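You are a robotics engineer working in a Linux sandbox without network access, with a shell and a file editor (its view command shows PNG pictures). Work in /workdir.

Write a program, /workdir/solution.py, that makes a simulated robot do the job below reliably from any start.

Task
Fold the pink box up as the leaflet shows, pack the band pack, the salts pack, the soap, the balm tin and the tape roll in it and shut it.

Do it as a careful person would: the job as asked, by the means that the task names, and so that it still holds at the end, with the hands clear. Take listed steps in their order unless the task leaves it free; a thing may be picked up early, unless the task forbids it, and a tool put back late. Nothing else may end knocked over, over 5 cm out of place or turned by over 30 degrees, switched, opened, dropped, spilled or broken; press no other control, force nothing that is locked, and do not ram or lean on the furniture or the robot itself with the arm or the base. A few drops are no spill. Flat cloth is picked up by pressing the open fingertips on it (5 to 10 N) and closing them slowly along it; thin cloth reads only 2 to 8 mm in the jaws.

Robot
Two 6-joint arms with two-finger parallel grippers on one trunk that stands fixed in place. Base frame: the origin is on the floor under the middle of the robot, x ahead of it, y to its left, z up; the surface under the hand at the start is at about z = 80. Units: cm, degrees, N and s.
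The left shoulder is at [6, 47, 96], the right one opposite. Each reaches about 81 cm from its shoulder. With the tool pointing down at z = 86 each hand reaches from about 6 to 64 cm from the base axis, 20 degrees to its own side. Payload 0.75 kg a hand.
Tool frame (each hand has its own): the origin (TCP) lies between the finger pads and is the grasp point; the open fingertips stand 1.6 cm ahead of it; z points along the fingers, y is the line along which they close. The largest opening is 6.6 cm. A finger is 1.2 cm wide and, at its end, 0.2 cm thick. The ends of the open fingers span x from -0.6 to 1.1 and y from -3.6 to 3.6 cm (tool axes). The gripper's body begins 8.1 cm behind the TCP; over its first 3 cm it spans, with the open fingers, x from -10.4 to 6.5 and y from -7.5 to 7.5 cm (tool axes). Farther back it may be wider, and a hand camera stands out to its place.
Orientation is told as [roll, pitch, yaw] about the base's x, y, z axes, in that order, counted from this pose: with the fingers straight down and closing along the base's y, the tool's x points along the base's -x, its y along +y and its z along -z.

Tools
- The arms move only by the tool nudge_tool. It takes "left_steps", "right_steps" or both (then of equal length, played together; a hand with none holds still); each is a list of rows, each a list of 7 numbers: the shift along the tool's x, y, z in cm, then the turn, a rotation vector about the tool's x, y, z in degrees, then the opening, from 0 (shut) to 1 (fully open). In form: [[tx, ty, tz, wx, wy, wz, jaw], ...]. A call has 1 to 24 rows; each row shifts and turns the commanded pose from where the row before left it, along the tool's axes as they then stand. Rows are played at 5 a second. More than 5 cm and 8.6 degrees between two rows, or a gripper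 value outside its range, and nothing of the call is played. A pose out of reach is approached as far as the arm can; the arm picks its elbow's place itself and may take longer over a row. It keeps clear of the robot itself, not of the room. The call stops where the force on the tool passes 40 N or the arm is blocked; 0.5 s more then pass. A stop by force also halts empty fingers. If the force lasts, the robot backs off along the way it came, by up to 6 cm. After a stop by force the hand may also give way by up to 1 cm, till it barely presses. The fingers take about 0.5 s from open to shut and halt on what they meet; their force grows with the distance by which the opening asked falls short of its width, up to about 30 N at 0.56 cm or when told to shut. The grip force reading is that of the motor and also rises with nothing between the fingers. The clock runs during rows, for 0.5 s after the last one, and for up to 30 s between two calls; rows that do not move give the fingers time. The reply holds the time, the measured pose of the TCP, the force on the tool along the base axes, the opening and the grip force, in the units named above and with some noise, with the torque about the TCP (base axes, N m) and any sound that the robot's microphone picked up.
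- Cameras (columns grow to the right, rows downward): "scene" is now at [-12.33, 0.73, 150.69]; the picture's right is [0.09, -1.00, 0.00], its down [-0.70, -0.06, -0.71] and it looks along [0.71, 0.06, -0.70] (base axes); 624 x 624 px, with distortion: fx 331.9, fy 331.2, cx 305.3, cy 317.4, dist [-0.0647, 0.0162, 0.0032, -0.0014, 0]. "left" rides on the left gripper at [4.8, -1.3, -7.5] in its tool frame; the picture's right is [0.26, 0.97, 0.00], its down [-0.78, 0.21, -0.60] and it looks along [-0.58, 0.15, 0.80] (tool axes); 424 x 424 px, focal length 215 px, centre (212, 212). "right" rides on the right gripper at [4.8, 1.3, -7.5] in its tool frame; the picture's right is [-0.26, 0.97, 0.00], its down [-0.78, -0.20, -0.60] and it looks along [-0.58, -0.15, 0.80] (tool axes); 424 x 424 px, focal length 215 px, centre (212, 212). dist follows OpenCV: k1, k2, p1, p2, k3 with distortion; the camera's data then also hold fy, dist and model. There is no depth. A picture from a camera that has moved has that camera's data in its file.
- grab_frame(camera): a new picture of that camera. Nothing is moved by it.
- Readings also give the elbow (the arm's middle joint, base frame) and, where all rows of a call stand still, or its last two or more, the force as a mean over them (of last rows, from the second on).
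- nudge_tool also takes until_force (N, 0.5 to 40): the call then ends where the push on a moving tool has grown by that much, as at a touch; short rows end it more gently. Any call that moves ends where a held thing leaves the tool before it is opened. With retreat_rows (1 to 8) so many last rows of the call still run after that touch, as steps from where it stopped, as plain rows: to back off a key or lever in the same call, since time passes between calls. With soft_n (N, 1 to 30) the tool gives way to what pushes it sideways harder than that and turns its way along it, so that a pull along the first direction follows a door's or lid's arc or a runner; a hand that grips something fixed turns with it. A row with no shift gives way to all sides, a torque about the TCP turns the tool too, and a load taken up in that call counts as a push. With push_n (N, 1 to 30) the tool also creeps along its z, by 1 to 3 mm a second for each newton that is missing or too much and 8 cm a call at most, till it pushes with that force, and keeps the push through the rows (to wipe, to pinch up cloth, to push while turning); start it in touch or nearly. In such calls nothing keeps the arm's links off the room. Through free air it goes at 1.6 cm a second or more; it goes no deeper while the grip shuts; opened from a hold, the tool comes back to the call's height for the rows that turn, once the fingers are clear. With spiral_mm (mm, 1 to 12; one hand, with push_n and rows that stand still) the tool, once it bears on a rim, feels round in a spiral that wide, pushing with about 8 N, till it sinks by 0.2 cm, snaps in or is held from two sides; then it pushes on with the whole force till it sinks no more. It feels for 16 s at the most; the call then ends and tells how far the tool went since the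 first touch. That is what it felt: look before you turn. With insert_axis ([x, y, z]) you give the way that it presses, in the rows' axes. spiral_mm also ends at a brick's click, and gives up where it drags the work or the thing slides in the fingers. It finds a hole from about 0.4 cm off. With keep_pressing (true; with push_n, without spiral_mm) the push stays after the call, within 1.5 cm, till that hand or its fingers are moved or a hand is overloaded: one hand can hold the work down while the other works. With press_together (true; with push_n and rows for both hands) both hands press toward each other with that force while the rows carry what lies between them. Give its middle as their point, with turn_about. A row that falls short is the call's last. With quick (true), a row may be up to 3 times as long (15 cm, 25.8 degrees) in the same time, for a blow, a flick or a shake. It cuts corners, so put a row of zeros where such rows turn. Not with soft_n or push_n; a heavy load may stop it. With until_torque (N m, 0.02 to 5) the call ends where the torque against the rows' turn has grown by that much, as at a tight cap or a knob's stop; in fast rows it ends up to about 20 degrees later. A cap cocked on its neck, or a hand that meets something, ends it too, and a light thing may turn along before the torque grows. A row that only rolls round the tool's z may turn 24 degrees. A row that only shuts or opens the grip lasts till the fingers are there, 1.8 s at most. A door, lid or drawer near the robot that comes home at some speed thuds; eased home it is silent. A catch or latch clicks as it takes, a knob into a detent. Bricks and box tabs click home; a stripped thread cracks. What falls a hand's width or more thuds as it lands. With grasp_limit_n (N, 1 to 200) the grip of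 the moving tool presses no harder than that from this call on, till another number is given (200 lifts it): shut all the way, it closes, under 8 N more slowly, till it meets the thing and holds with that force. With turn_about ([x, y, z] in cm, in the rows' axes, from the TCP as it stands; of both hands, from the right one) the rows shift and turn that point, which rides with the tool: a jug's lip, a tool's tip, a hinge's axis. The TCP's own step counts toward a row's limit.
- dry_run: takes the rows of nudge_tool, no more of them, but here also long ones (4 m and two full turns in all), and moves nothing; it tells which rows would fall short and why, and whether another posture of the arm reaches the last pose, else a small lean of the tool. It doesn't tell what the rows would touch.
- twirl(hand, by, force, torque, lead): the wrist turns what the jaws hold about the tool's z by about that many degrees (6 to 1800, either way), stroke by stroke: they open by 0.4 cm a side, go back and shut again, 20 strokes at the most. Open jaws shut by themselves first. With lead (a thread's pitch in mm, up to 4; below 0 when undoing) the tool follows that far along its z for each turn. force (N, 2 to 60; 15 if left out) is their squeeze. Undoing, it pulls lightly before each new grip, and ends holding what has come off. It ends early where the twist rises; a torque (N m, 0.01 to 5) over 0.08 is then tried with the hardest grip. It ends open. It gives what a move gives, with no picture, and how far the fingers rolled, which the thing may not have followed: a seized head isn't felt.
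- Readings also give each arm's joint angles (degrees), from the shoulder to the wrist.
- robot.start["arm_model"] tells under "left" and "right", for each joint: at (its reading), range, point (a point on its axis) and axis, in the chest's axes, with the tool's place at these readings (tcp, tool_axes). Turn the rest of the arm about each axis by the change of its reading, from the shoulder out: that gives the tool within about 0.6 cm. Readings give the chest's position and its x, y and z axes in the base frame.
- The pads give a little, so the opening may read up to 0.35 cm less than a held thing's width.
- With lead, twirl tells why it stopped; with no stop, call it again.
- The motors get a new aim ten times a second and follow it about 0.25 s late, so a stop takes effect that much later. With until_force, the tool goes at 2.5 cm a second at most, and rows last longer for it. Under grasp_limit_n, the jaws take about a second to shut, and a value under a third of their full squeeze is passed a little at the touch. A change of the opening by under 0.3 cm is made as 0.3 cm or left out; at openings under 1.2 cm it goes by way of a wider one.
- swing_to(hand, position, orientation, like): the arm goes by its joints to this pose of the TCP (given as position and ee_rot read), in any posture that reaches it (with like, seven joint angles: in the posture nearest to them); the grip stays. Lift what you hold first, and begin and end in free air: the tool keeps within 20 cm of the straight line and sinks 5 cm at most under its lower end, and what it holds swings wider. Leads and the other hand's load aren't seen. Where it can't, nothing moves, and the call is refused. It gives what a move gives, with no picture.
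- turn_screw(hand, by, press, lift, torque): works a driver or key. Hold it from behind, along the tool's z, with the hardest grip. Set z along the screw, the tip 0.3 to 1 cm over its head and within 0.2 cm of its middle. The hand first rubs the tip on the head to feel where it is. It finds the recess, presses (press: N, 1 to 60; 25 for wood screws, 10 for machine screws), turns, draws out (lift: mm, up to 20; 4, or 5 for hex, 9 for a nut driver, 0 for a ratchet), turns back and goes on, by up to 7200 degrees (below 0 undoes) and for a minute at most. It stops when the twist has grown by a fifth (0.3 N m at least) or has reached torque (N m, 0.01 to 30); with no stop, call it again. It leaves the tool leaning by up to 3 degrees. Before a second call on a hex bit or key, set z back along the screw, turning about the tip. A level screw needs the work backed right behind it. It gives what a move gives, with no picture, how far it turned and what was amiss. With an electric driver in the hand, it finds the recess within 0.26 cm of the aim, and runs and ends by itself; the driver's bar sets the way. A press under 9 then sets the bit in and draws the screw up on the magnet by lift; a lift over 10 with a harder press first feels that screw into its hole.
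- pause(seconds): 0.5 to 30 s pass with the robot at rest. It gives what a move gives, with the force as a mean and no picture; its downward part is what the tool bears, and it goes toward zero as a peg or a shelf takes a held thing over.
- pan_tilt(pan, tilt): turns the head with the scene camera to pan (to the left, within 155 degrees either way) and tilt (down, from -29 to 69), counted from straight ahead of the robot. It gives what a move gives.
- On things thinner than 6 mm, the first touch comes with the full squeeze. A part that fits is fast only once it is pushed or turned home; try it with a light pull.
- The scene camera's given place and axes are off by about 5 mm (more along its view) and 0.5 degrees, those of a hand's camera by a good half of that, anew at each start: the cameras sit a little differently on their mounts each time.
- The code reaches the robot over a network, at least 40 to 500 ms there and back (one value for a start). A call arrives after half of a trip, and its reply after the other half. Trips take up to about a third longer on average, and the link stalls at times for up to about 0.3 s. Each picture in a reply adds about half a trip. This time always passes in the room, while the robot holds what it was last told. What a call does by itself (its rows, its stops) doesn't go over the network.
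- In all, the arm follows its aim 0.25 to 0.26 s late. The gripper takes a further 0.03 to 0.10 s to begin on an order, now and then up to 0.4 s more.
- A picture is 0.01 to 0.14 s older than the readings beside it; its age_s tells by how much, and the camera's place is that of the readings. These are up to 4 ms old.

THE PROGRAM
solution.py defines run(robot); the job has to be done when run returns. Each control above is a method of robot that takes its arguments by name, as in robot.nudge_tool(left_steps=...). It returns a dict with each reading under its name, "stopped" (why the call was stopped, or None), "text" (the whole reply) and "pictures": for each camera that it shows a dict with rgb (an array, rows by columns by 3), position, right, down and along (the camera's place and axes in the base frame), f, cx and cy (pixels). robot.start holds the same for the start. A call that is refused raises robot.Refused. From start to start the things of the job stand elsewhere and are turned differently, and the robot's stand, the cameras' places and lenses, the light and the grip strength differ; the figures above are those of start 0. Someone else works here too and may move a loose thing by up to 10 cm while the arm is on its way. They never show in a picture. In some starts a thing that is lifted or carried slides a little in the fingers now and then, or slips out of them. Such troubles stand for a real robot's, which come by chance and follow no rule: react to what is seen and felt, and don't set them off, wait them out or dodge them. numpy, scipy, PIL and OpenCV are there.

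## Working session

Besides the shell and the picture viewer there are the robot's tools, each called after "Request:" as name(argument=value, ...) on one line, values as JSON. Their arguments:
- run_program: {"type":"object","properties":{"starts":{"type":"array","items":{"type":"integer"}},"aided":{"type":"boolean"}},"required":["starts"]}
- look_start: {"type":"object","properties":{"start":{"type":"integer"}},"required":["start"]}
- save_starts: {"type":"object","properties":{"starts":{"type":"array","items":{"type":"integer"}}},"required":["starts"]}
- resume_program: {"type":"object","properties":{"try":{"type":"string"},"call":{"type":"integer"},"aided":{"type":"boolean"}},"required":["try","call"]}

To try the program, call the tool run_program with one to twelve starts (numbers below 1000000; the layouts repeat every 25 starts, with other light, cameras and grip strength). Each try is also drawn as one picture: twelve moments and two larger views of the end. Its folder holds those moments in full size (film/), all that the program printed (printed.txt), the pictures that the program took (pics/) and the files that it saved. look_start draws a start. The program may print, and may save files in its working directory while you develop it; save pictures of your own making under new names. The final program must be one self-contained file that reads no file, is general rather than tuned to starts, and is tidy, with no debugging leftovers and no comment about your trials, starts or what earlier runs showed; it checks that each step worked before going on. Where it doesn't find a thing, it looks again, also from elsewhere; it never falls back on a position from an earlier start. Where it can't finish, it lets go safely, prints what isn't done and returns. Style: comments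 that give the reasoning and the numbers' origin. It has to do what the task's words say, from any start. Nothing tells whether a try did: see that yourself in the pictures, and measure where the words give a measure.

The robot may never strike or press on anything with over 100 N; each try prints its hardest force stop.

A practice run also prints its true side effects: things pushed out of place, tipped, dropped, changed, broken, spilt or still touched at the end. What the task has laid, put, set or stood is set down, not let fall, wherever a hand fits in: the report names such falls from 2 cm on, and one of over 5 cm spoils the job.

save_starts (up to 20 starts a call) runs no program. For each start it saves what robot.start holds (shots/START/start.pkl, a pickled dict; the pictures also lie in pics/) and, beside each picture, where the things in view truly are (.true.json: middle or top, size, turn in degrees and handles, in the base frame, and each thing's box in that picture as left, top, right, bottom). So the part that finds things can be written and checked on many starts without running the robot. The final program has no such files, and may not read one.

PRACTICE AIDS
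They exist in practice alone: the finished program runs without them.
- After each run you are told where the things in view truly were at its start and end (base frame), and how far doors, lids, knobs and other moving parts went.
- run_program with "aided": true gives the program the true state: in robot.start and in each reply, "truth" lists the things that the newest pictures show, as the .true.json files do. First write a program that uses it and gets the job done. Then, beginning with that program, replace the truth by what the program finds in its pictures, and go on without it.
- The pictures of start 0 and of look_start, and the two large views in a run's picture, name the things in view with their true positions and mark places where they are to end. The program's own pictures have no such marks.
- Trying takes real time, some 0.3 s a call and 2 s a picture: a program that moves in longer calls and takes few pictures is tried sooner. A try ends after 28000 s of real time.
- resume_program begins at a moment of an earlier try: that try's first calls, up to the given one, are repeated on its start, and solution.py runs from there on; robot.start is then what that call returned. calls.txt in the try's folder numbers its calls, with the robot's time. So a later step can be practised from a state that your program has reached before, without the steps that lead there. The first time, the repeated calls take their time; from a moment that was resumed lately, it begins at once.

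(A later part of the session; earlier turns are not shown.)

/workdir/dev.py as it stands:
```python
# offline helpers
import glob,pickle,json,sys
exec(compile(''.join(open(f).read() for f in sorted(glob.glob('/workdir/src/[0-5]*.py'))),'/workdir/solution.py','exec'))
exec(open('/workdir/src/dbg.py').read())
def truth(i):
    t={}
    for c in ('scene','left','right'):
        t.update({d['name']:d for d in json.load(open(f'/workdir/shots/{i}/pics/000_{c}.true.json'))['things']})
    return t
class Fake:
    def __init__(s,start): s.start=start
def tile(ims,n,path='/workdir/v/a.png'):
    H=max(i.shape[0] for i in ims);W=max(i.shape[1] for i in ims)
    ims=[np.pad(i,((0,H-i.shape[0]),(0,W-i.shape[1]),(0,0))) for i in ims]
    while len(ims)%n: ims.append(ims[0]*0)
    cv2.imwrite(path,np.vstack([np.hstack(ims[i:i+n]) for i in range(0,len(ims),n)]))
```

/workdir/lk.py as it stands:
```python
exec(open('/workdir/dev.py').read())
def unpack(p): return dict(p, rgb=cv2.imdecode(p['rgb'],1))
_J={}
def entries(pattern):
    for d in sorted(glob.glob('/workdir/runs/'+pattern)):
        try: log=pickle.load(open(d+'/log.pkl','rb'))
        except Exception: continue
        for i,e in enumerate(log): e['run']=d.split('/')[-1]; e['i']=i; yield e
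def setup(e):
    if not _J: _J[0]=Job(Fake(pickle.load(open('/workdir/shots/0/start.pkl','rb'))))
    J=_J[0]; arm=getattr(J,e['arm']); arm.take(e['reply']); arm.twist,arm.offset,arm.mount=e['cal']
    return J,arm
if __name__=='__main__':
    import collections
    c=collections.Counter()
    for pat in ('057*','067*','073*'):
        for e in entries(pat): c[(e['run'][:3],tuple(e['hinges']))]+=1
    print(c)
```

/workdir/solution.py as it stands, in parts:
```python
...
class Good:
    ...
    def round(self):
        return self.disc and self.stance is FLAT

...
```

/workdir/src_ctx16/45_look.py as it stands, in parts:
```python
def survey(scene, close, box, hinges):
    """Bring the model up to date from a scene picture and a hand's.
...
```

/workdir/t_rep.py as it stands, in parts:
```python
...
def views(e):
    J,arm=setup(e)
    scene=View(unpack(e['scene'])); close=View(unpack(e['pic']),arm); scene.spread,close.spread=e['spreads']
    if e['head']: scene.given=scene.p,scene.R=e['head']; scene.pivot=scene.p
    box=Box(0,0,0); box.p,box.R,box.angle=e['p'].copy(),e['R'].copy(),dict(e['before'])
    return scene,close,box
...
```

```bash
cd /workdir && cat src/20_model.py src/30_vision.py
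```

```text
# ---------------------------------------------------------------- the blank

# The blank in its own frame, in cm, measured on pictures of it: the origin is under the
# middle of the floor, y points to the lid and x along the front wall. Panels that come
# in pairs end in "-" or "+" after the sign of their x.
CARD = 0.3
HALF_X, FRONT_Y, BACK_Y = 11.15, -8.17, 8.15        # the creases round the floor
WALL = 4.9
EAR_Y, TOP_Y, INNER_Y, INNER_END = 7.83, -13.07, -13.73, -18.5
LID_Y, LID_X, FLAP_Y, FLAP_END, WING_END = 13.06, 10.78, 28.35, 32.4, 14.9


class Panel:
    """A stiff panel. Its outline starts with the two ends of its crease."""

    def __init__(self, parent, outline, joined=(), marks=()):
        self.parent, self.outline = parent, np.array(outline, float)
        a, b = self.outline[:2]
        along = unit(b - a)
        out = vec(-along[1], along[0])
        if out @ (self.outline.mean(0) - a) < 0:
            out = -out
        self.pivot = vec(*(a + b) / 2, CARD / 2)
        self.out = vec(*out, 0)
        self.axis = np.cross(self.out, Z)       # a positive angle lifts the panel
        self.length = ((self.outline - a) @ out).max()
        self.hull = cv2.convexHull(self.outline.astype(np.float32))[:, 0].astype(float)
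        # Cut edges, each as two ends and the direction away from the card.
        self.cuts = []
        for i, a in enumerate(self.outline):
            b = self.outline[(i + 1) % len(self.outline)]
            n = unit(vec(b[1] - a[1], a[0] - b[0]))
            if n @ (a - self.outline.mean(0)) < 0:
                n = -n
            if i > 0 and i not in joined:
                self.cuts.append((a, b, n))
        self.cuts += [tuple(np.array(v, float) for v in mark) for mark in marks]


def make_panels():
    def across(x0, y0, x1, y1):
        return [(-x0, y0), (x0, y0), (x1, y1), (-x1, y1)]

    slots = [mark for s in (-1, 1) for mark in (
        ((4.25 * s, -7.37), (7.85 * s, -7.37), (0, -1)),
        ((4.25 * s, -7.82), (7.85 * s, -7.82), (0, 1)))]
    panels = {
        "floor": Panel(None, across(HALF_X, FRONT_Y, HALF_X, BACK_Y), range(4), slots),
        "front": Panel("floor", across(11.28, FRONT_Y, 11.28, TOP_Y), [2]),
        "top": Panel("front", across(10.8, TOP_Y, 10.78, INNER_Y), [2]),
        "inner": Panel("top", across(10.78, INNER_Y, 10.55, INNER_END), [2], [
            ((x0, y), (x1, y), (0, -1)) for x0, x1, y in (
                (-10.5, -7.9, INNER_END), (-7.5, -4.6, -18.8), (-4.2, 4.2, INNER_END),
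                (4.6, 7.5, -18.8), (7.9, 10.5, INNER_END))]),
        "back": Panel("floor", across(11.25, BACK_Y, 11.25, LID_Y), [2]),
        "lid": Panel("back", across(LID_X, LID_Y, LID_X, FLAP_Y), range(4)),
        "flap": Panel("lid", across(10.35, FLAP_Y, 9.2, FLAP_END))}
    for s, tag in ((-1, "-"), (1, "+")):
        def mirrored(*points):
            return [(s * x, y) for x, y in points]
        panels["side" + tag] = Panel("floor", mirrored(
            (HALF_X, -EAR_Y), (HALF_X, EAR_Y), (16.07, EAR_Y), (16.07, -EAR_Y)), [1, 3])
        panels["front ear" + tag] = Panel("side" + tag, mirrored(
            (11.42, -EAR_Y), (15.95, -EAR_Y), (15.9, -11.9), (14.9, -13.85), (11.42, -13.85)))
        panels["back ear" + tag] = Panel("side" + tag, mirrored(
            (11.5, EAR_Y), (15.95, EAR_Y), (15.9, 11.5), (14.95, 13.4), (11.5, 13.4)))
        panels["wing" + tag] = Panel("lid", mirrored(
            (LID_X, 13.55), (LID_X, 27.6), (WING_END, 26.1), (WING_END, 18.3), (13.9, 16.0),
            (12.6, 14.45)))
    return panels


PANELS = make_panels()
HINGES = [name for name in PANELS if name != "floor"]


class Box:
    """Where the blank lies and how far each crease is folded (degrees)."""

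    def __init__(self, x, y, yaw):
        self.p, self.R = vec(x, y, TABLE), turn(Z, yaw)
        self.angle = dict.fromkeys(HINGES, 0.0)

    def copy(self, **angles):
        other = Box(0, 0, 0)
        other.p, other.R, other.angle = self.p.copy(), self.R.copy(), dict(self.angle, **angles)
        return other

    def moved(self, x, y, yaw):
        other = Box(x, y, yaw)
        other.angle = dict(self.angle)
        return other

    @property
    def yaw(self):
        return math.degrees(math.atan2(self.R[1, 0], self.R[0, 0]))

    def at(self, x, y, z=0.0):
        return self.p + self.R @ vec(x, y, z)

    def frames(self):
        """For each panel the turn and shift that take its flat points to the base frame."""
        frames = {"floor": (self.R, self.p)}
        for name in HINGES:
            panel = PANELS[name]
            R, t = frames[panel.parent]
            fold = turn(panel.axis, self.angle[name])
            frames[name] = (R @ fold, R @ (panel.pivot - fold @ panel.pivot) + t)
        return frames


# ---------------------------------------------------------------- pictures

def sample(image, uv):
    """Bilinear lookup at pixel coordinates of any shape."""
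    flat = np.ascontiguousarray(uv, np.float32).reshape(-1, uv.shape[-2], 2)
    out = cv2.remap(image, flat, None, cv2.INTER_LINEAR, borderMode=cv2.BORDER_REPLICATE)
    return out.reshape(uv.shape[:-1] + image.shape[2:])


def disc(radius):
    return cv2.getStructuringElement(cv2.MORPH_ELLIPSE, (2 * radius + 1,) * 2)


class View:
    """A picture with the best guess of where its camera truly was."""

    def __init__(self, picture, arm=None):
        self.arm, self.rgb = arm, np.asarray(picture["rgb"])
        self.f = vec(picture["f"], picture.get("fy", picture["f"]))
        self.centre = vec(picture["cx"], picture["cy"]) - 0.5
        self.dist = np.array(picture.get("dist", np.zeros(5)), float)
        self.p = np.array(picture["position"], float)
        self.R = orthonormal(np.array([picture[k] for k in ("right", "down", "along")]).T)
        self.pivot = self.p
        if arm:
            pose = arm.pose()
            self.pivot = pose.tip - pose.R @ TIP
            self.p = self.pivot + pose.R @ ((self.p - arm.read_p) @ arm.read_R + arm.mount)
            self.R = pose.R @ arm.read_R.T @ self.R
        self.given = self.p, self.R
        # Logarithms make the contrasts independent of exposure and colour cast.
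        log = np.log(cv2.GaussianBlur(self.rgb.astype(np.float32), (0, 0), 0.8) + 12)
        self.log = log
        self.light = log.mean(2)
        self.pink = log[..., 0] + log[..., 2] - 2 * log[..., 1]
        # Overexposure washes colours out: the card's red lies 0.28 above its green only where white leaves room for that.
        self.pink *= 0.28 / np.clip(math.log(255 + 12) - log[..., 1], 0.1, 0.28)
        # The robot is nearly black: broad dark patches may hide anything.
        bright = np.percentile(self.rgb.max(2), 90)
        dark = (cv2.blur(self.rgb.max(2), (3, 3)) < 0.42 * bright) & (self.pink < 0.22)
        self.dark = cv2.morphologyEx(dark.astype(np.uint8), cv2.MORPH_OPEN, disc(3))
        self.hidden = cv2.dilate(self.dark, disc(4))
        if arm:
            for s in (-1, 1):
                tip = pose.tip + pose.R @ vec(0, s * pose.gap / 2, -0.2)
                cv2.circle(self.hidden, tuple(int(v) for v in self.project(tip)), 16, 1, -1)

    def depth(self, points):
        return (points - self.p) @ self.R[:, 2]

    def project(self, points):
        c = (points - self.p) @ self.R
        xy = np.clip(c[..., :2] / np.maximum(c[..., 2:], 1e-3), -2, 2)
        if self.dist.any():
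            k1, k2, p1, p2, k3 = self.dist
            x, y = xy[..., 0], xy[..., 1]
            r2 = x * x + y * y
            k = 1 + r2 * (k1 + r2 * (k2 + r2 * k3))
            xy = np.stack([x * k + 2 * p1 * x * y + p2 * (r2 + 2 * x * x),
                           y * k + 2 * p2 * x * y + p1 * (r2 + 2 * y * y)], -1)
        return xy * self.f + self.centre

    def rays(self, uv):
        K = np.array([[self.f[0], 0, self.centre[0]], [0, self.f[1], self.centre[1]], [0, 0, 1]])
        xy = cv2.undistortPoints(np.array(uv, float).reshape(-1, 1, 2), K, self.dist)[:, 0]
        return np.c_[xy, np.ones(len(xy))] @ self.R.T

    def inside(self, uv, margin=3):
        return ((uv > margin) & (uv < vec(*self.light.shape[::-1]) - 1 - margin)).all(-1)

    def shift(self, spin, move):
        """Correct the camera's pose by a turn about its pivot and a shift."""
        R = rot(spin)
        self.p, self.R = self.pivot + move + R @ (self.p - self.pivot), R @ self.R
        self.pivot = self.pivot + move

    def correction(self):
        """Turn and shift of the camera since the picture was taken."""
        p, R = self.given
        spin = self.R @ R.T
        return rotvec(spin), self.p - p - (np.eye(3) - spin.T) @ (self.p - self.pivot)

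    def from_above(self, image, xs, ys, z):
        """The image laid on a level grid, and which cells it shows."""
        grid = np.stack([*np.meshgrid(xs, ys), np.full((len(ys), len(xs)), z)], -1)
        uv = self.project(grid)
        return sample(image, uv), self.inside(uv) & (self.depth(grid) > 2)


def find_mount(view):
    """The hand camera's offset on its mount, from where it sees the open fingertips.

    The outlines are those of the fingers in the left camera; the right one is its mirror.
    Glare or a dark background may mislead in one picture, so the pictures' scores add up.
    """
    arm = view.arm
    outlines = np.array([[(104, 151.3), (139.2, 148.2), (137.3, 169.5), (118.3, 203.5)],
                         [(277.5, 242.6), (271.5, 200.6), (279.6, 183.6), (312.6, 202.6)]])
    log = view.log if arm.name == "left" else view.log[:, ::-1].copy()
    shifts = np.stack(np.meshgrid(*[np.arange(-22, 22.1, 0.5)] * 2), -1)
    across, targets = [], []
    for side, outline in zip((-1, 1), outlines):
        for a, b in zip(outline[:-1], outline[1:]):
            n = unit(vec(b[1] - a[1], a[0] - b[0]))
            uv = shifts[:, :, None] + np.linspace(a, b, 14)[2:-2]
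            step = sample(log, uv + n) - sample(log, uv - n)
            # Any change of colour counts, but most of all one to a brighter background.
            arm.finger_scores[side] += np.log(np.maximum(step, -0.3 * step).max(-1) + 0.05).mean(-1)
        uv = outline[1:3].mean(0) + shifts.reshape(-1, 2)[arm.finger_scores[side].argmax()]
        if arm.name == "right":
            uv[0], side = log.shape[1] - 1 - uv[0], -side
        ray = unit(view.rays(uv)[0])
        pose = arm.pose()
        across.append(np.eye(3) - np.outer(ray, ray))
        targets.append(across[-1] @ (pose.tip + side * OPEN / 2 * pose.R[:, 1] - view.p))
    move = np.linalg.lstsq(np.vstack(across), np.concatenate(targets), rcond=None)[0]
    return arm.mount + arm.pose().R.T @ move


def find_blank(view, box, yaws):
    """The box in a scene picture: its outline, as folded so far, is slid and turned over the pink."""
    cell = 0.5
    xs, ys = np.arange(-10, 110, cell), np.arange(-50, 100, cell)
    pink, seen = view.from_above(view.pink, xs, ys, TABLE)
    seen &= view.from_above(view.dark, xs, ys, TABLE)[0] == 0
    # The card reads about 0.35 and the bench about -0.15.
    vote = (np.clip((pink - 0.1) / 0.15, -1, 1) * seen).astype(np.float32)
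    best, box = (-np.inf,), box.copy()
    for yaw in yaws:
        shape, box.R = np.zeros((145, 145), np.uint8), turn(Z, yaw)
        for name, (R, t) in box.frames().items():
            rays = PANELS[name].outline @ R[:, :2].T + t - view.p
            corners = (view.p + rays * (TABLE - view.p[2]) / rays[:, 2:] - box.p)[:, :2] / cell + 72
            cv2.fillPoly(shape, [np.round(corners * 16).astype(np.int32)], 1, shift=4)
        template = 2.0 * shape - cv2.dilate(shape, disc(5))
        _, score, _, (i, j) = cv2.minMaxLoc(
            cv2.matchTemplate(vote, template.astype(np.float32), cv2.TM_CCORR))
        best = max(best, (score / np.abs(template).sum(), xs[i + 72], ys[j + 72], yaw))
    return box.moved(*best[1:])


# ---------------------------------------------------------------- fitting the model

def edge_samples():
    """Points along the panels' edges: panel, place, direction, normal, and the panel that hinges there."""
    rows, names = [], list(PANELS)
    for k, panel in enumerate(PANELS.values()):
        edges = [(k, *cut, 0) for cut in panel.cuts]
        if panel.parent:
            a, b, out = *panel.outline[:2], panel.out[:2]
            edges += [(k, a, b, -out, k), (names.index(panel.parent), a, b, out, k)]
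        for owner, a, b, n, hinge in edges:
            length = np.linalg.norm(b - a)
            count = round(length / (1.4 if length > 8 else 0.8)) if length > 1 else 0
            rows += [(owner, *(a + (b - a) * (i + 0.5) / count), *unit(b - a), *n, hinge)
                     for i in range(count)]
    return np.array(rows)


SAMPLES = edge_samples()


def lineage(name):
    return [] if name == "floor" else [name] + lineage(PANELS[name].parent)


MOVED_BY = np.array([[hinge in lineage(name) for hinge in HINGES] for name in PANELS])


def moved_by(hinges):
    return MOVED_BY[:, [HINGES.index(h) for h in hinges]].any(1)


def covered(points, owner, eye, frames):
    """Which points another panel hides from the eye."""
    out = np.zeros(len(points), bool)
    for k, (name, panel) in enumerate(PANELS.items()):
        R, t = frames[name]
        e, local = (eye - t) @ R, (points - t) @ R
        face = CARD if e[2] > CARD / 2 else 0.0
        behind = (face - local[:, 2]) * np.sign(e[2] - face) > 0.12
        f = (e[2] - face) / np.where(behind, e[2] - local[:, 2], 1.0)
        hit = e[:2] + f[:, None] * (local[:, :2] - e[:2])
        sides = np.roll(panel.hull, -1, 0) - panel.hull
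        d = hit[:, None] - panel.hull
        within = (sides[:, 0] * d[..., 1] - sides[:, 1] * d[..., 0]) / np.hypot(*sides.T)
        out |= behind & (within.min(1) > -0.05) & (owner != k)
    return out


class Edges:
    """The model's edges as one view should see them; only picks some of the panels."""

    def __init__(self, view, box, only=None):
        frames = box.frames()
        samples = SAMPLES if only is None else SAMPLES[only[SAMPLES[:, 0].astype(int)]]
        owner, hinge = samples[:, 0].astype(int), samples[:, 7].astype(int)
        Rs = np.array([frames[name][0] for name in PANELS])[owner]
        ts = np.array([frames[name][1] for name in PANELS])[owner]
        middle, along, out = (np.einsum("nij,nj->ni", Rs[:, :, :2], samples[:, k:k + 2]) for k in (1, 3, 5))
        # At a fold the outer faces run on a little, round the corner.
        angle = np.array([box.angle.get(name, 0.0) for name in PANELS])[hinge]
        middle += ts + CARD / 2 * (Rs[:, :, 2] + np.sin(np.radians(angle))[:, None] / 2 * out)
        sight = (view.p - middle) / np.linalg.norm(view.p - middle, axis=1)[:, None]
        facing = (sight * Rs[:, :, 2]).sum(1)
        head_on = (sight * out).sum(1) > 2 * np.abs(facing)
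        along, out = ((view.project(middle + 0.05 * v) - view.project(middle)) / 0.05 for v in (along, out))
        stretch = np.linalg.norm(along, axis=1)         # pixels a cm, along the edge
        along /= stretch[:, None] + 1e-9
        normal = np.c_[along[:, 1], -along[:, 0]]
        scale = (normal * out).sum(1)                   # and across it
        normal *= np.where(scale < 0, -1, 1)[:, None]
        # What shows is the outline of the face that is turned to the camera. Of a panel
        # seen edge-on it is the cut, which is zigzagged where it runs across the flutes.
        fluted = (hinge == 0) & head_on & (np.abs(samples[:, 4]) > 0.7) & (stretch > 8)
        points = middle + (np.sign(facing) * ~fluted)[:, None] * CARD / 2 * Rs[:, :, 2]
        uv = view.project(points)
        # From inside a crease is a line on the card; from outside, well bent, it is an edge.
        crease = (hinge == owner) & (hinge > 0) & (facing > 0) & (np.abs(angle) < 100) & (np.abs(scale) > 2)
        keep = (hinge == 0) | crease | (facing < -0.1) & (angle > 35)
        keep &= view.inside(uv) & (view.depth(points) > 3) & (stretch > 1.2)
        keep[keep] = ~covered(points[keep], owner[keep], view.p, frames)
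        self.view, self.frames = view, frames
        self.owner, self.crease, self.fluted = owner[keep], crease[keep], fluted[keep]
        self.points, self.uv, self.scale = points[keep], uv[keep], np.abs(scale[keep])
        self.along, self.normal, self.angle = along[keep], normal[keep], angle[keep]

    def response(self, offsets):
        """How much the picture looks like each edge (0 to 1), at offsets across it."""
        view = self.view
        uv = self.uv[:, None] + offsets[None, :, None] * self.normal[:, None]
        n, t = self.normal[:, None], self.along[:, None]

        def strip(image, across):
            return sum(sample(image, uv + across * n + k * t) for k in (-2.0, 0.0, 2.0)) / 3

        # A cut edge has card on its inner side and something else, or other light, beyond.
        pink_in, pink_out = strip(view.pink, -1.3), strip(view.pink, 1.3)
        step = strip(view.light, -1.1) - strip(view.light, 1.1)
        value = np.maximum(pink_in - pink_out, 0) / 0.25 + np.abs(step) / 0.12
        value *= np.clip((strip(view.pink, -2.5) - 0.05) / 0.15, 0, 1)
        # A crease is a faint dark band about half a centimetre wide.
        half = np.clip(0.42 * self.scale, 2, 9)[:, None, None]
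        band = (strip(view.light, -half) + strip(view.light, half)) / 2 - strip(view.light, 0)
        fold = np.maximum(band, 0) / 0.03 * (np.minimum(pink_in, pink_out) > 0.15)
        value[self.crease] = fold[self.crease]
        if self.fluted.any():
            f = self.fluted
            lines = np.array([[sample(view.light, uv[f] + across * n[f] + k * t[f])
                               for k in np.arange(-7.5, 8, 2.5)] for across in (-1.5, 0.0, 1.5)])
            value[f] = np.maximum(np.abs(np.diff(lines, 2, axis=1)).mean((0, 1)) - 0.02, 0) / 0.04
        known = view.inside(uv) & (sample(view.hidden, uv) == 0)
        return value / (1 + value) * known, known

    def by_motion(self):
        """Pixels across each edge for a cm of motion of its point, along the base axes."""
        return np.stack([((self.view.project(self.points + 0.01 * e) - self.uv)
                          * self.normal).sum(1) / 0.01 for e in np.eye(3)], 1)


def fit(views, box, loose=None, slide=0.5, spin=1.5, lift=0.0, reach=(12, 7, 4, 2.5, 2.5), only=None):
    """Move the model, and correct the cameras, till its edges lie on those of the pictures.

    loose gives the creases that may have changed, each with its spread in degrees; slide
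    (cm), spin and lift (degrees) are the spreads of the box's pose. Returns the new box,
    with box.found, the share of each panel's edges in view that was found, and
    box.spread, what is left of the creases' spreads.
    """
    loose = loose or {}
    before, box = box, box.copy()
    free = [h for h in HINGES if h in loose]
    spreads = [[math.radians(lift) + 1e-5] * 2 + [math.radians(spin) + 1e-5]
               + [slide + 1e-4] * 2 + [0.2 * lift + 1e-4], np.radians([loose[h] for h in free])]
    spreads = np.concatenate(spreads + [view.spread for view in views])
    first = 6 + len(free)
    for widest in reach:
        rows, misses, weights, owners, widths, sources = [], [], [], [], [], []
        for k, view in enumerate(views):
            # Beside a hand's close view, the scene camera only holds the box in its place.
            width = widest if view.arm or len(views) == 1 else 2.0
            offsets = np.linspace(-width, width, int(min(61, 6 * width + 1)) | 1)
            edges = Edges(view, box, only)
            if not len(edges.uv):
                continue
            value, known = edges.response(offsets)
            peak = np.zeros_like(known)
            peak[:, 1:-1] = ((value[:, 1:-1] >= value[:, :-2]) & (value[:, 1:-1] > value[:, 2:])
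                             & known[:, :-2] & known[:, 2:])
            liked = value * peak * np.exp(-0.5 * (offsets / width) ** 2)
            best, i = liked.argmax(1), np.arange(len(value))
            a, b, c = (value[i, np.clip(best + d, 0, len(offsets) - 1)] for d in (-1, 0, 1))
            fine = np.clip(0.5 * (a - c) / np.minimum(a - 2 * b + c, -1e-6), -0.5, 0.5)
            weight = np.clip((b * peak[i, best] - 0.25) / 0.3, 0, 1)
            weight *= np.where(edges.crease, np.where(np.abs(edges.angle) < 20, 0.5, 0.15), 1.0)
            g = edges.by_motion()
            J = np.zeros((len(g), len(spreads)))
            J[:, :3], J[:, 3:6] = np.cross(edges.points - box.p, g), g
            for j, hinge in enumerate(free):
                R, t = edges.frames[hinge]
                panel = PANELS[hinge]
                J[:, 6 + j] = (np.cross(edges.points - R @ panel.pivot - t, g) @ (R @ panel.axis)
                               * MOVED_BY[edges.owner, HINGES.index(hinge)])
            J[:, first + 6 * k:first + 6 * k + 6] = -np.c_[np.cross(edges.points - view.pivot, g), g]
            shown = known[:, len(offsets) // 2] | (weight > 0)
            rows.append(J[shown])
            misses.append((offsets[best] + fine * (offsets[1] - offsets[0]))[shown])
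            weights.append(weight[shown])
            owners.append(np.where(edges.crease, -1, edges.owner)[shown])
            widths.append(np.full(shown.sum(), width))
            sources.append(np.full(shown.sum(), k))
        if not rows:
            raise Trouble("the box is out of sight")
        J, miss, weight, owner, width, source = map(np.concatenate, (rows, misses, weights, owners, widths, sources))
        gone = np.concatenate([rotvec(box.R @ before.R.T), box.p - before.p,
                               np.radians([box.angle[h] - before.angle[h] for h in free])]
                              + [np.concatenate(view.correction()) for view in views])
        d = np.zeros(len(spreads))
        for tight in (1.0, 0.7, 0.5, 0.35, 0.3, 0.3):
            # Neighbouring samples err alike, so each counts as if it were 2 px off.
            w = weight / (1 + ((miss - J @ d) / (tight * width)) ** 2) ** 2 / np.maximum(2, width / 3) ** 2
            H = (J.T * w) @ J + np.diag(spreads ** -2.0)
            d = np.linalg.solve(H, (J.T * w) @ miss - gone / spreads ** 2)
        box.R, box.p = rot(d[:3]) @ box.R, box.p + d[3:6]
        for j, hinge in enumerate(free):
            box.angle[hinge] += math.degrees(d[6 + j])
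        for k, view in enumerate(views):
            view.shift(*d[first + 6 * k:first + 6 * k + 6].reshape(2, 3))
    good = (weight > 0) & (np.abs(miss - J @ d) < 1.5)
    box.found = {name: (int(good[owner == k].sum()), int((owner == k).sum()))
                 for k, name in enumerate(PANELS)}
    box.quality = float(good.mean()) if len(good) else 0.0
    box.count = int(good.sum())
    for k, view in enumerate(views):
        view.found, view.shown = int(good[source == k].sum()), int((source == k).sum())
    left = np.degrees(np.sqrt(np.diag(np.linalg.inv(H))))
    box.spread = dict(zip(free, left[6:first]))
    return box


def likeness(views, box, only):
    """How well the pictures bear out the edges of some panels: found ones count for, missing ones against."""
    total = 0.0
    for view in views:
        edges = Edges(view, box, only)
        if len(edges.uv):
            offsets = np.linspace(-1, 1, 5) * (3.0 if view.arm else 1.0)
            value, known = edges.response(offsets)
            value = (value * vec(0.8, 0.95, 1, 0.95, 0.8)).max(1)
            total += ((value - 0.42) * known[:, 2] * np.where(edges.crease, 0.2, 1.0)).sum()
    return total


def scan(views, box, hinge, angles, unsure=()):
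    """The likeliest of some angles of a crease."""
    only = MOVED_BY[:, HINGES.index(hinge)] & ~moved_by(unsure)
    return max(angles, key=lambda a: likeness(views, box.copy(**{hinge: a}), only))
```

```bash
cd /workdir && cat src/40_moves.py src/45_look.py src/dev_job.py src/x20.py src/dbg.py; cat t_exp2.py
```

```text
# ---------------------------------------------------------------- ways to fold a crease

LID_GRASP = -3.0     # both hands work the lid at this x, which the right one can still reach


def sin(degrees):
    return math.sin(math.radians(degrees))


def cos(degrees):
    return math.cos(math.radians(degrees))


def heading(degrees):
    return vec(cos(degrees), sin(degrees))


def bearing(v):
    return math.degrees(math.atan2(v[1], v[0]))


def ramp(a, b, rows):
    """From one pose to another in so many rows."""
    return [a.toward(b, (i + 1) / rows) for i in range(rows)]


class Section:
    """Hand poses in an upright plane: u runs from the origin along out, v up from the bench.

    The fingers close in that plane. side (+1 or -1) says on which side of it the hand's
    camera is, and lean tips the hand out of it, about the line between the fingertips.
    """

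    def __init__(self, origin, out, side=1, lean=0.0):
        self.origin, self.out = vec(*origin[:2], TABLE), unit(out * vec(1, 1, 0))
        self.axis = np.cross(self.out, Z)
        x = side * self.axis
        self.R = turn(self.out, lean) @ np.array([x, np.cross(-Z, x), -Z]).T

    def pose(self, u, v, tilt, gap, press=0.0, squeeze=0.0):
        """The inner fingertip is at (u, v); a positive tilt lifts the outer one."""
        T = turn(self.axis, tilt)
        tip = self.origin + u * self.out + v * Z + gap / 2 * (T @ self.out)
        return Pose(tip, T @ self.R, gap, press, squeeze)

    def pinning(self, inset, tilt, gap, press, squeeze=0.0):
        """The inner fingertip bears on the card at inset from the crease."""
        return self.pose(-inset, tip_height(tilt), tilt, gap, press, squeeze)


def tip_height(tilt):
    """Of a fingertip's inner corner on the card: tips are 0.2 cm thick, and touch 0.1 cm early."""
    return CARD + 0.1 + 0.2 * sin(max(tilt, 0))


def stroke_path(length, inset, start, end, tilt, steepest, sliding=False):
    """Fold angle, tilt and opening of the hand, step by step, from start to end.

    The inner fingertip holds the card down and the outer finger has the panel's edge.
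    While the panel is within 45 degrees of the closing line, the pad's friction (about
    0.85) locks the edge on the finger, and only tilting the hand carries it up. After
    that the edge slides, and closing the jaws does the rest. Past the steepest tilt
    the gripper's body would near the bench, so a flat panel takes several strokes.
    """
    def edge(angle):
        return vec(inset, CARD / 2 - tip_height(tilt)) + length * heading(angle)

    depth = edge(start) @ heading(tilt + 90)        # of the edge, up the finger
    steps = []
    for angle in np.append(np.arange(start, end - 3, 7.0), end):
        e = edge(angle)
        if not sliding:
            tilt = bearing(e) - math.degrees(math.asin(depth / np.linalg.norm(e)))
            sliding = angle - tilt > 45
            if tilt > steepest:
                break
        if sliding:
            # The edge stays a centimetre up the finger: a push low on the panel would shove the box.
            tilt = max(tilt, min(bearing(e) - 14, angle - 46, 45.0))
        if angle - tilt <= 90:
            gap = e @ heading(tilt) + CARD / 2 * sin(angle - tilt)
        elif e @ heading(tilt) > 0.1:
            # The fingertip has taken over from the finger's face and pushes on the panel.
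            gap = (e @ heading(angle - 90) + CARD / 2) / sin(angle - tilt)
        else:
            break                                   # the edge has met the inner finger
        steps.append((angle, tilt, gap, sliding))
    return steps


def spring_back(angle):
    """Where a crease comes to rest after being bent so far; it keeps more if held."""
    return max(0.0, 0.55 * (angle - 13))


def front_profile(wall, inner, reach):
    """Points of the front wall's outer face in its section: (u, v) of the wall's top, of
    the inner wall's top, and of the inner wall at reach from its top.

    wall and inner are the directions of the two walls; the strip between them halves the turn.
    """
    top = vec(0, CARD / 2) + WALL * heading(wall)
    strip = (wall + inner) / 2
    knee = top + (TOP_Y - INNER_Y) * heading(strip)
    return [point + CARD / 2 * heading(normal - 90) for point, normal in (
        (top, wall), (knee, strip), (knee + reach * heading(inner), inner))]


class LidPoses:
    """Hand poses at the lid, given the angles of the back wall, the lid and the tuck flap."""

    def __init__(self, box):
        self.section = Section(box.at(LID_GRASP, BACK_Y), box.R @ Y, -1)

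    @staticmethod
    def corner(back, lid):
        """The crease between the lid and its flap."""
        return vec(0, CARD / 2) + WALL * heading(back) + (FLAP_Y - LID_Y) * heading(back + lid)

    def holding(self, back, lid, flap, gap=0.0, up=2.0):
        """The jaws have the flap by its faces, with their tips so far from its crease."""
        tilt = back + lid + flap - 90
        inner = self.corner(back, lid) + up * heading(tilt + 90) - gap / 2 * heading(tilt)
        return self.section.pose(*inner, tilt, gap)

    def pushing(self, back, lid, tilt, gap=OPEN, inset=3.35, off=0.0, press=0.0):
        """The outer fingertip is on the lid's outer face, at inset from the flap's crease."""
        outer = (self.corner(back, lid) - inset * heading(back + lid)
                 + (CARD / 2 + off) * heading(back + lid - 90))
        return self.section.pose(*(outer - gap * heading(tilt)), tilt, gap, press)

    def tucking(self, lid, flap, on_lid, on_flap):
        """The fingertips pinch the lid and the flap, each so far from the crease between them."""
        chord = (-on_lid * heading(90 + lid) + CARD / 2 * heading(lid)
                 - on_flap * heading(90 + lid + flap) - CARD / 2 * heading(lid + flap))
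        return self.pushing(90, lid, bearing(chord), np.linalg.norm(chord), on_lid)


def survey(scene, close, box, hinges):
    """Bring the model up to date from a scene picture and a hand's.

    hinges gives the creases that may have gone far, each with its least and greatest angle.
    """
    def scan_all(views, step):
        for i, (hinge, (low, high)) in enumerate(hinges.items()):
            angles = [np.clip(new.angle[hinge], low, high), *np.arange(low, high + 1, step)]
            if hinge == "back" and "lid" in hinges:
                # Little shows of the back wall: it is told by where it brings the lid.
                pairs = [new.copy(back=b, lid=l) for b in angles[::2] for l in np.arange(*hinges["lid"], 3.0)]
                only = moved_by(["back"]) & ~moved_by(["flap"])
                new.angle = max(pairs, key=lambda pair: likeness(views, pair, only)).angle
                continue
            new.angle[hinge] = scan(views, new, hinge, angles, list(hinges)[i + 1:])

    still = ~moved_by(hinges)
    spread, scene.spread = scene.spread, scene.spread / 100
    new = fit([scene], box, slide=2, spin=4, reach=(10, 6, 3, 2, 2), only=still)
    if new.quality < 0.7:
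        other = fit([scene], find_blank(scene, box, box.yaw + np.arange(-45, 46, 3)), slide=2, spin=4,
                    reach=(5, 3, 2, 2), only=still)
        new = max(new, other, key=lambda b: b.quality)
    scene.spread, views = spread, [scene, close]
    new = fit(views, new, reach=(20, 12, 7, 4), only=still)
    for _ in range(2):
        scan_all(views, 2.5)
        loose = {h: 5.0 if h in hinges else 1.5 for h in HINGES if h in hinges or abs(new.angle[h]) > 5}
        new = fit(views, new, loose, reach=(9, 5, 3, 2.5))
    return new


class Counted:
    def __init__(s, robot, n=0): s._r = robot; s.n = n; s.start = robot.start; s.Refused = robot.Refused; s.last = robot.start
    def __getattr__(s, k):
        f = getattr(s._r, k)
        def g(**kw):
            r = f(**kw); s.n += 1; s.last = r
            if r.get('stopped'): print('   STOP', s.n, r['stopped'][:110])
            for l in r['text'].split('\n'):
                if re.search('click|thud|sound|heard|crack|microphone', l) and not l.startswith('truth'): print('   SOUND', s.n, l[:150])
            if 'out of reach' in r['text']: print('   REACH', s.n)
            return r
        return g
def packpic(p): return dict(p, rgb=cv2.imencode('.png', p['rgb'])[1])
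import sys
KEEP = ('adrift', 'sights', 'stand', 'clicks', 'command', 'q_command', 'learnt', 'twist', 'offset', 'mount', 'q', 'finger_scores')
class Dev(Job):
    def __init__(s, robot):
        super().__init__(Counted(robot)); s.ims = []; s.log = []; s.moves = []; s.verbose = False
        for a in (s.left, s.right):
            def mv(*p, _a=a, _m=a.move, **k):
                q0, was = _a.q, _a.adrift
                r = _m(*p, **k)
                s.moves.append(dict(arm=_a.name, n=s.robot.n, by=sys._getframe(1).f_code.co_name, qc=_a.q_command, q=_a.q, q0=q0, want=_a.solve(_a.goal, _a.q)[0], learnt=_a.learnt.copy(), band=_a.band(_a.q), press=_a.goal.press, k=k, ok=r, adrift=was or _a.adrift, err=_a.pose().tip - _a.goal.tip, F=_a.reply[_a.name + '_force']))
                if s.verbose: s.trace('mv%d P%.0f lead%s' % (s.robot.n, _a.goal.press, np.degrees(_a.q_command - _a.q).round(1)), _a)
                return r
            a.move = mv
            def fc(_a=a, _f=a.find_command):
                _f(); print('   sync', _a.name[0])
            a.find_command = fc
    def save(s, label):
        st = dict(n=s.robot.n, extra={k: getattr(s, k) for k in ('home', 'head', 'locked', 'handover') if hasattr(s, k)}, goods=[(g.p, g.yaw) for g in getattr(s, 'goods', [])], box=(s.box.p, s.box.R, s.box.angle), arms=[(dict({k: getattr(a, k) for k in KEEP}, body_at=a.body.at), vars(a.goal), a.reply['text'] and {k: v for k, v in a.reply.items() if k != 'pictures'}) for a in (s.left, s.right)])
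        pickle.dump(st, open('state_%s.pkl' % label, 'wb')); print('== saved', label, 'call', s.robot.n, 't', s.left.reply['time_s'])
    def load(s):
        import glob
        def far(f):
            try:
                r = max((a[2] for a in pickle.load(open(f, 'rb'))['arms']), key=lambda r: r['time_s'])
                return abs(r['time_s'] - s.robot.start['time_s']) / 20 + sum(np.abs(np.subtract(r[k], s.robot.start[k])).sum() for k in ('left_position', 'right_position'))
            except Exception: return 1e9
        f = min(glob.glob('/workdir/runs/*/state_*.pkl'), key=far); st = pickle.load(open(f, 'rb')); print('loaded', f, far(f))
        vars(s).update(st.get('extra', {})); s.robot.n = st['n']; s.box = Box(0, 0, 0); s.box.p, s.box.R, s.box.angle = st['box']
        for a, (d, g, reply) in zip((s.left, s.right), st['arms']):
            a.take(reply); vars(a).update(d); a.goal = Pose(**g); a.body.at = d.get('body_at', a.body.at)
        label = f.split('state_')[1][:-4]
        if label == 'packed':
            s.goods = make_goods()
            for g in s.goods: g.p = s.box.at(*g.slot, CARD)
        return label
    def view(s, arm=None):
        v = super().view(arm); r = s.robot.last
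        v.raw = r['pictures'][arm.name if arm else 'scene']; v.tr = true_angles(r); v.tb = true_box(r)
        v.cal = (arm.pose().R @ arm.read_R.T, v.pivot - arm.read_p, arm.mount) if arm else s.head
        if arm and s.handover is not None: s.ims.append(draw(v, None, 1.0, str(s.robot.n)))
        return v
    def looked(s, arm, scene, close, box, hinges, good):
        tr, tb = dict(scene.tr, **close.tr), scene.tb or close.tb
        s.log.append(dict(n=s.robot.n, pic=packpic(close.raw), scene=packpic(scene.raw), known=tr, reply={k: x for k, x in arm.reply.items() if k != 'pictures'}, arm=arm.name, cal=close.cal, head=scene.cal, spreads=(scene.spread, close.spread), p=s.box.p, R=s.box.R, before=dict(s.box.angle), tb=tb, hinges=hinges))
        print('look' if good else 'BADLOOK', s.robot.n, arm.name[0], 's%d/%d h%d/%d' % (scene.found, scene.shown, close.found, close.shown), 'box', box.p[:2].round(1), '%.1f' % box.yaw, '(%s)' % (tb and (box.p[:2] - tb[0][:2]).round(1)),
              ' '.join('%s=%.0f' % (h, box.angle[h]) for h in list(hinges)[::-1 if len(hinges) > 1 and 'back ear' not in list(hinges)[-1] or len(hinges) == 2 else 1]), '| ERR' * bool(tr), brief({h: box.angle[h] - a for h, a in tr.items()}, 6))
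        s.ims.append(draw(close, box, 1.0, str(s.robot.n)))
    drops = None
    def carry(s, arm, good, pose):
        if s.drops is None:
            s.rng = np.random.default_rng(int(s.box.p[0] * 1e4)); s.drops = list(s.rng.choice([g.name for g in s.goods], globals().get('DROPS', 0), replace=False))
        if good.name in s.drops and (arm is s.left or s.rng.random() < .3):
            s.drops.remove(good.name); good.p, good.set_down = None, False
            up, to = (p.but(Z * (TABLE + 7.5 - p.tip[2])) for p in (arm.goal, pose))
            f = s.rng.uniform(0.1, 0.9)
            if arm is s.left and s.rng.random() < .55: f = np.clip((s.box.at(0, FRONT_Y)[1] - 2 + s.rng.uniform(-2.5, 2.5) - up.tip[1]) / (to.tip[1] - up.tip[1]), 0, .9)
            mid = up.toward(to, f); step = unit(to.tip - up.tip) * 2.0
            arm.move(up, mid, mid.but(step, gap=OPEN), mid.but(2 * step, gap=OPEN), speed=18)
            raise Trouble('TEST DROP %s at %s' % (good.name, ((mid.tip - s.box.p) @ s.box.R).round(1)))
        return super().carry(arm, good, pose)
    def snap(s, cam='scene'):
        r = s.robot.grab_frame(camera=cam); pic = r['pictures'][cam]; im = pic['rgb'][..., ::-1].copy()
        if cam == 'scene':
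            u = np.clip(View(pic).project(s.box.at(0, 4, 3)).astype(int), 106, 624 - 106)
            im = cv2.resize(im[u[1] - 106:u[1] + 106, u[0] - 106:u[0] + 106], None, fx=2, fy=2, interpolation=cv2.INTER_CUBIC)
        s.ims.append(im); print('snap', true_box(r), brief(true_angles(r)))
    def trace(s, text, arm=None):
        arm = arm or s.left; r = arm.reply; p, g = arm.pose(), arm.goal
        print('  ', text, 'err', (s.box.R.T @ (p.tip - g.tip)).round(1), 'w%.1f/%.1f' % (arm.width, g.gap), 'gf', r[arm.name + '_finger_force'], 'F', np.round(r[arm.name + '_force']).astype(int), (true_box(r) or [[0]])[0][:2], brief({k: v for k, v in true_angles(r).items() if abs(v - s.box.angle[k]) > 2}, 0))
        if text.startswith(('over', 'tucked', 'wall up', '240')) and (r['stopped'] or np.linalg.norm(p.tip - g.tip) > 1.3): s.snap(); s.snap('left'); s.snap('right'); cv2.imwrite('jam_%d.png' % s.robot.n, np.hstack(s.ims[-3:]))
        if text == '240' and arm.width > g.gap + 0.25: s.snap(); s.snap('left'); s.snap('right'); cv2.imwrite('jam_%d.png' % s.robot.n, np.hstack(s.ims[-3:]))
    def end(s, n=4):
        ims = s.ims[-12:]
        while len(ims) % n: ims.append(ims[0] * 0)
        if ims: cv2.imwrite('sheet.png', np.vstack([np.hstack(ims[i:i + n]) for i in range(0, len(ims), n)]))
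        pickle.dump(s.log, open('log.pkl', 'wb')); pickle.dump(s.moves, open('moves.pkl', 'wb'))
        print(' ' * 2500)
def run(robot):
    J = Dev(robot)
    try: script(J)
    except Exception:
        import traceback; print(traceback.format_exc()[-900:])
    finally: J.end()
STEPS = ['side-', 'side+', 'ears+', 'ears-', 'inner', 'front', 'roll', 'be+', 'wing+', 'flap', 'be-', 'wing-', 'packed', 'shut']
def script(J):
    first = 0
    if J.robot.start['time_s'] > 1: first = STEPS.index(J.load()) + 1
    else:
        J.find_box(); J.home = J.box.p[:2].copy()
    for label, step in list(zip(STEPS, J.steps(*J.home)))[first:STEPS.index(TO) + 1]:
        if not J.persist(*step):
            print('FAILED', label); J.snap(); return
        J.save(label)
    J.snap(); print('DONE')
import pickle, time
np.set_printoptions(precision=2, suppress=True, linewidth=220)
def draw(view, box, k=1.5, text=''):
    im = cv2.resize(view.rgb[..., ::-1].copy(), None, fx=k, fy=k, interpolation=cv2.INTER_CUBIC)
    if box is not None:
        e = Edges(view, box)
        if len(e.uv):
            v, known = e.response(np.array([-1., 0, 1]))
            for uv, c, val, kn in zip(e.uv, e.crease, v.max(1), known[:, 1]):
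                col = (128, 128, 128) if not kn else (0, 0, 255) if val < .3 else (255, 100, 0) if c else (0, 200, 0)
                cv2.circle(im, tuple(int(round(x * 8)) for x in (uv + .5) * k - .5), 12, col, -1, cv2.LINE_AA, 3)
    for i, t in enumerate(text.split('\n')):
        cv2.putText(im, t, (3, 14 + 15 * i), 0, .45, (0, 0, 0), 3); cv2.putText(im, t, (3, 14 + 15 * i), 0, .45, (0, 255, 255), 1)
    return im
TRUE = {'left side': 'side-', 'right side': 'side+', 'left front ear': 'front ear-', 'right front ear': 'front ear+', 'left back ear': 'back ear-', 'right back ear': 'back ear+',
        'front wall': 'front', 'wall top': 'top', 'inner wall': 'inner', 'back wall': 'back', 'lid': 'lid', 'lid flap': 'flap', 'left lid wing': 'wing-', 'right lid wing': 'wing+'}
def true_angles(reply):
    return {TRUE[d['name'][9:]]: d['now'] for d in reply.get('truth', []) if d['name'][9:] in TRUE and d['name'].startswith('pink box')}
def true_box(reply):
    for d in reply.get('truth', []):
        if d['name'] == 'pink box': return d['centre'], d['yaw'], d['tilt']
def brief(a, least=1.5): return ' '.join('%s=%.0f' % (k.replace(' ear', 'E'), v) for k, v in a.items() if abs(v) >= least)
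from t_rep import *
from multiprocessing import Pool
def one(e):
    scene,close,box=views(e); box=survey(scene,close,box,e['hinges'])
    return scene.found/scene.shown, close.found/max(1,close.shown), np.linalg.norm(box.p[:2]-e['tb'][0][:2]) if e['tb'] else 0, max([abs(box.angle[h]-a) for h,a in e['known'].items() if h in e['hinges']]+[0])
for r in sys.argv[1:]:
    A=np.array(Pool(2).map(one,list(entries(r))[::1 if '408' in r else 3])); print(r,len(A),'mean',A.mean(0),'min',A.min(0)[:2],'max',A.max(0)[2:])
```

```bash
cd /workdir && cp -r src src_ctx17 && cat t_rep.py | head -30; cat > t_exp3.py <<'E'
from t_rep import *
from multiprocessing import Pool
def one(e):
    scene,close,box=views(e); box=survey(scene,close,box,e['hinges'])
    return e['n'], scene.found/scene.shown, close.found/max(1,close.shown), np.linalg.norm(box.p[:2]-e['tb'][0][:2]) if e['tb'] else 0, max([abs(box.angle[h]-a) for h,a in e['known'].items() if h in e['hinges']]+[0])
for r in sys.argv[1:]:
    A=np.array(Pool(2).map(one,list(entries(r))[::3])); print(A.round(2))
E
python3 t_exp3.py 088_start117; ls runs | tail -30; nproc
```

```text
# replay looks of a new-format log; the model before each look is the logged one
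from lk import *
def views(e):
    J,arm=setup(e)
    scene=View(unpack(e['scene'])); close=View(unpack(e['pic']),arm); scene.spread,close.spread=e['spreads']
    if e['head']: scene.given=scene.p,scene.R=e['head']; scene.pivot=scene.p
    box=Box(0,0,0); box.p,box.R,box.angle=e['p'].copy(),e['R'].copy(),dict(e['before'])
    return scene,close,box
def crop(scene,box,k=2):
    im=draw(scene,box,k); u=(np.clip(scene.project(box.at(0,4,3)).astype(int),120,624-120))*k
    return im[u[1]-240:u[1]+240,u[0]-240:u[0]+240]
if __name__=='__main__':
    ims=[]
    for e in entries(sys.argv[1]):
        if str(e['n']) in sys.argv[2:]:
            scene,close,box=views(e); box=survey(scene,close,box,e['hinges'])
            print(e['n'],e['tb'],box.p,box.yaw,scene.found,scene.shown,close.found,close.shown,brief(e['known']),'|',brief({h:box.angle[h]-a for h,a in e['known'].items()},5))
            ims+=[crop(scene,box),draw(close,box,480/424,str(e['n']))]
    tile(ims,4 if len(ims)>2 else 2)
[[  9.     0.93   0.96   0.79   0.  ]
 [ 31.     0.92   0.82   0.82   3.07]
 [ 55.     0.95   0.92   0.79   0.73]
 [ 75.     0.94   1.     0.75   1.07]
 [107.     0.91   0.84   0.71   3.55]
 [128.     0.89   0.93   0.8    1.93]
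 [144.     0.89   0.93   0.66   0.7 ]
 [163.     0.9    0.96   0.73   1.11]
 [186.     0.86   0.9    0.77   1.17]
 [199.     0.92   0.96   0.7    1.09]
 [219.     0.96   0.88   0.71   0.34]
 [244.     0.89   0.82   0.71   3.93]
 [274.     0.94   0.75   0.67  33.14]
 [292.     0.87   0.75   0.68   3.61]
 [314.     0.93   0.58   0.77   3.04]
 [332.     0.95   0.89   0.79   0.64]
 [347.     0.94   0.8    0.81   4.03]
 [407.     0.85   0.69   0.78  41.67]
 [430.     0.6    0.59   1.48  14.36]
 [449.     0.83   0.63   0.92   0.  ]
 [502.     0.93   0.82   0.86   7.15]
 [520.     0.92   0.7    0.88   0.  ]
 [581.     0.83   0.84   0.85  25.36]
 [595.     0.85   0.55   0.89   0.  ]
 [669.     0.81   0.77   0.87  14.42]
 [688.     0.75   0.64   0.91   1.46]
 [709.     0.93   0.53   0.85   3.15]
 [721.     0.86   0.52   0.78   0.  ]
 [783.     0.8    0.69   0.79   0.85]
 [802.     0.9    0.05   0.63   0.  ]
 [860.     0.84   0.57   0.84   5.11]
 [879.     0.86   0.88   0.81  20.04]
 [938.     0.79   0.65   0.72  41.8 ]]
092_start213
092_start214
092_start218
092_start221
093_start200
093_start201
093_start207
093_start208
093_start211
093_start217
093_start219
093_start223
093_start224
093_start302
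093_start310
093_start315
094_start208
095_start208
096_start401
096_start402
096_start403
096_start405
096_start408
096_start411
096_start412
096_start416
096_start419
096_start420
096_start422
096_start424
2
```

```bash
cd /workdir && grep -n "look 430\|look 407\|look 802\|look 274" runs/088_start117/printed.txt; python3 t_rep.py 088_start117 430 802; grep -n "def tile" -A6 lk.py
```

```text
81:look 274 l s268/284 h80/110 box [39.8 25. ] -1.9 ([0.1 0.6]) top=50 | ERR inner=-38 top=33
128:look 407 l s249/289 h164/236 box [39.7 24.4] 1.7 ([0.2 0.7]) front=93 | ERR inner=38 top=74 front=42 side+=15
134:look 430 l s140/191 h31/53 box [36.5 25.1] -7.3 ([0.6 0.8]) side-=82 | ERR side-=-7 frontE-=9 inner=-73 front=60 top=71 frontE+=10
430 ([35.9, 24.3, 80.2], -8.0, 0) [37.17 25.06 80.  ] -5.693586040035818 111 186 33 56 side-=89 frontE-=80 backE-=77 inner=88 front=17 top=14 frontE+=80 backE+=76 | side-=-14 frontE-=10 inner=-73 front=59 top=70 frontE+=10
802 ([39.3, 21.2, 80.1], 0.0, 0) [39.47 21.81 80.  ] -0.12363039011497831 236 261 2 38 backE-=76 side-=90 frontE-=87 top=9 inner=58 front=52 backE+=76 side+=75 | top=75 inner=-44 front=-22
```

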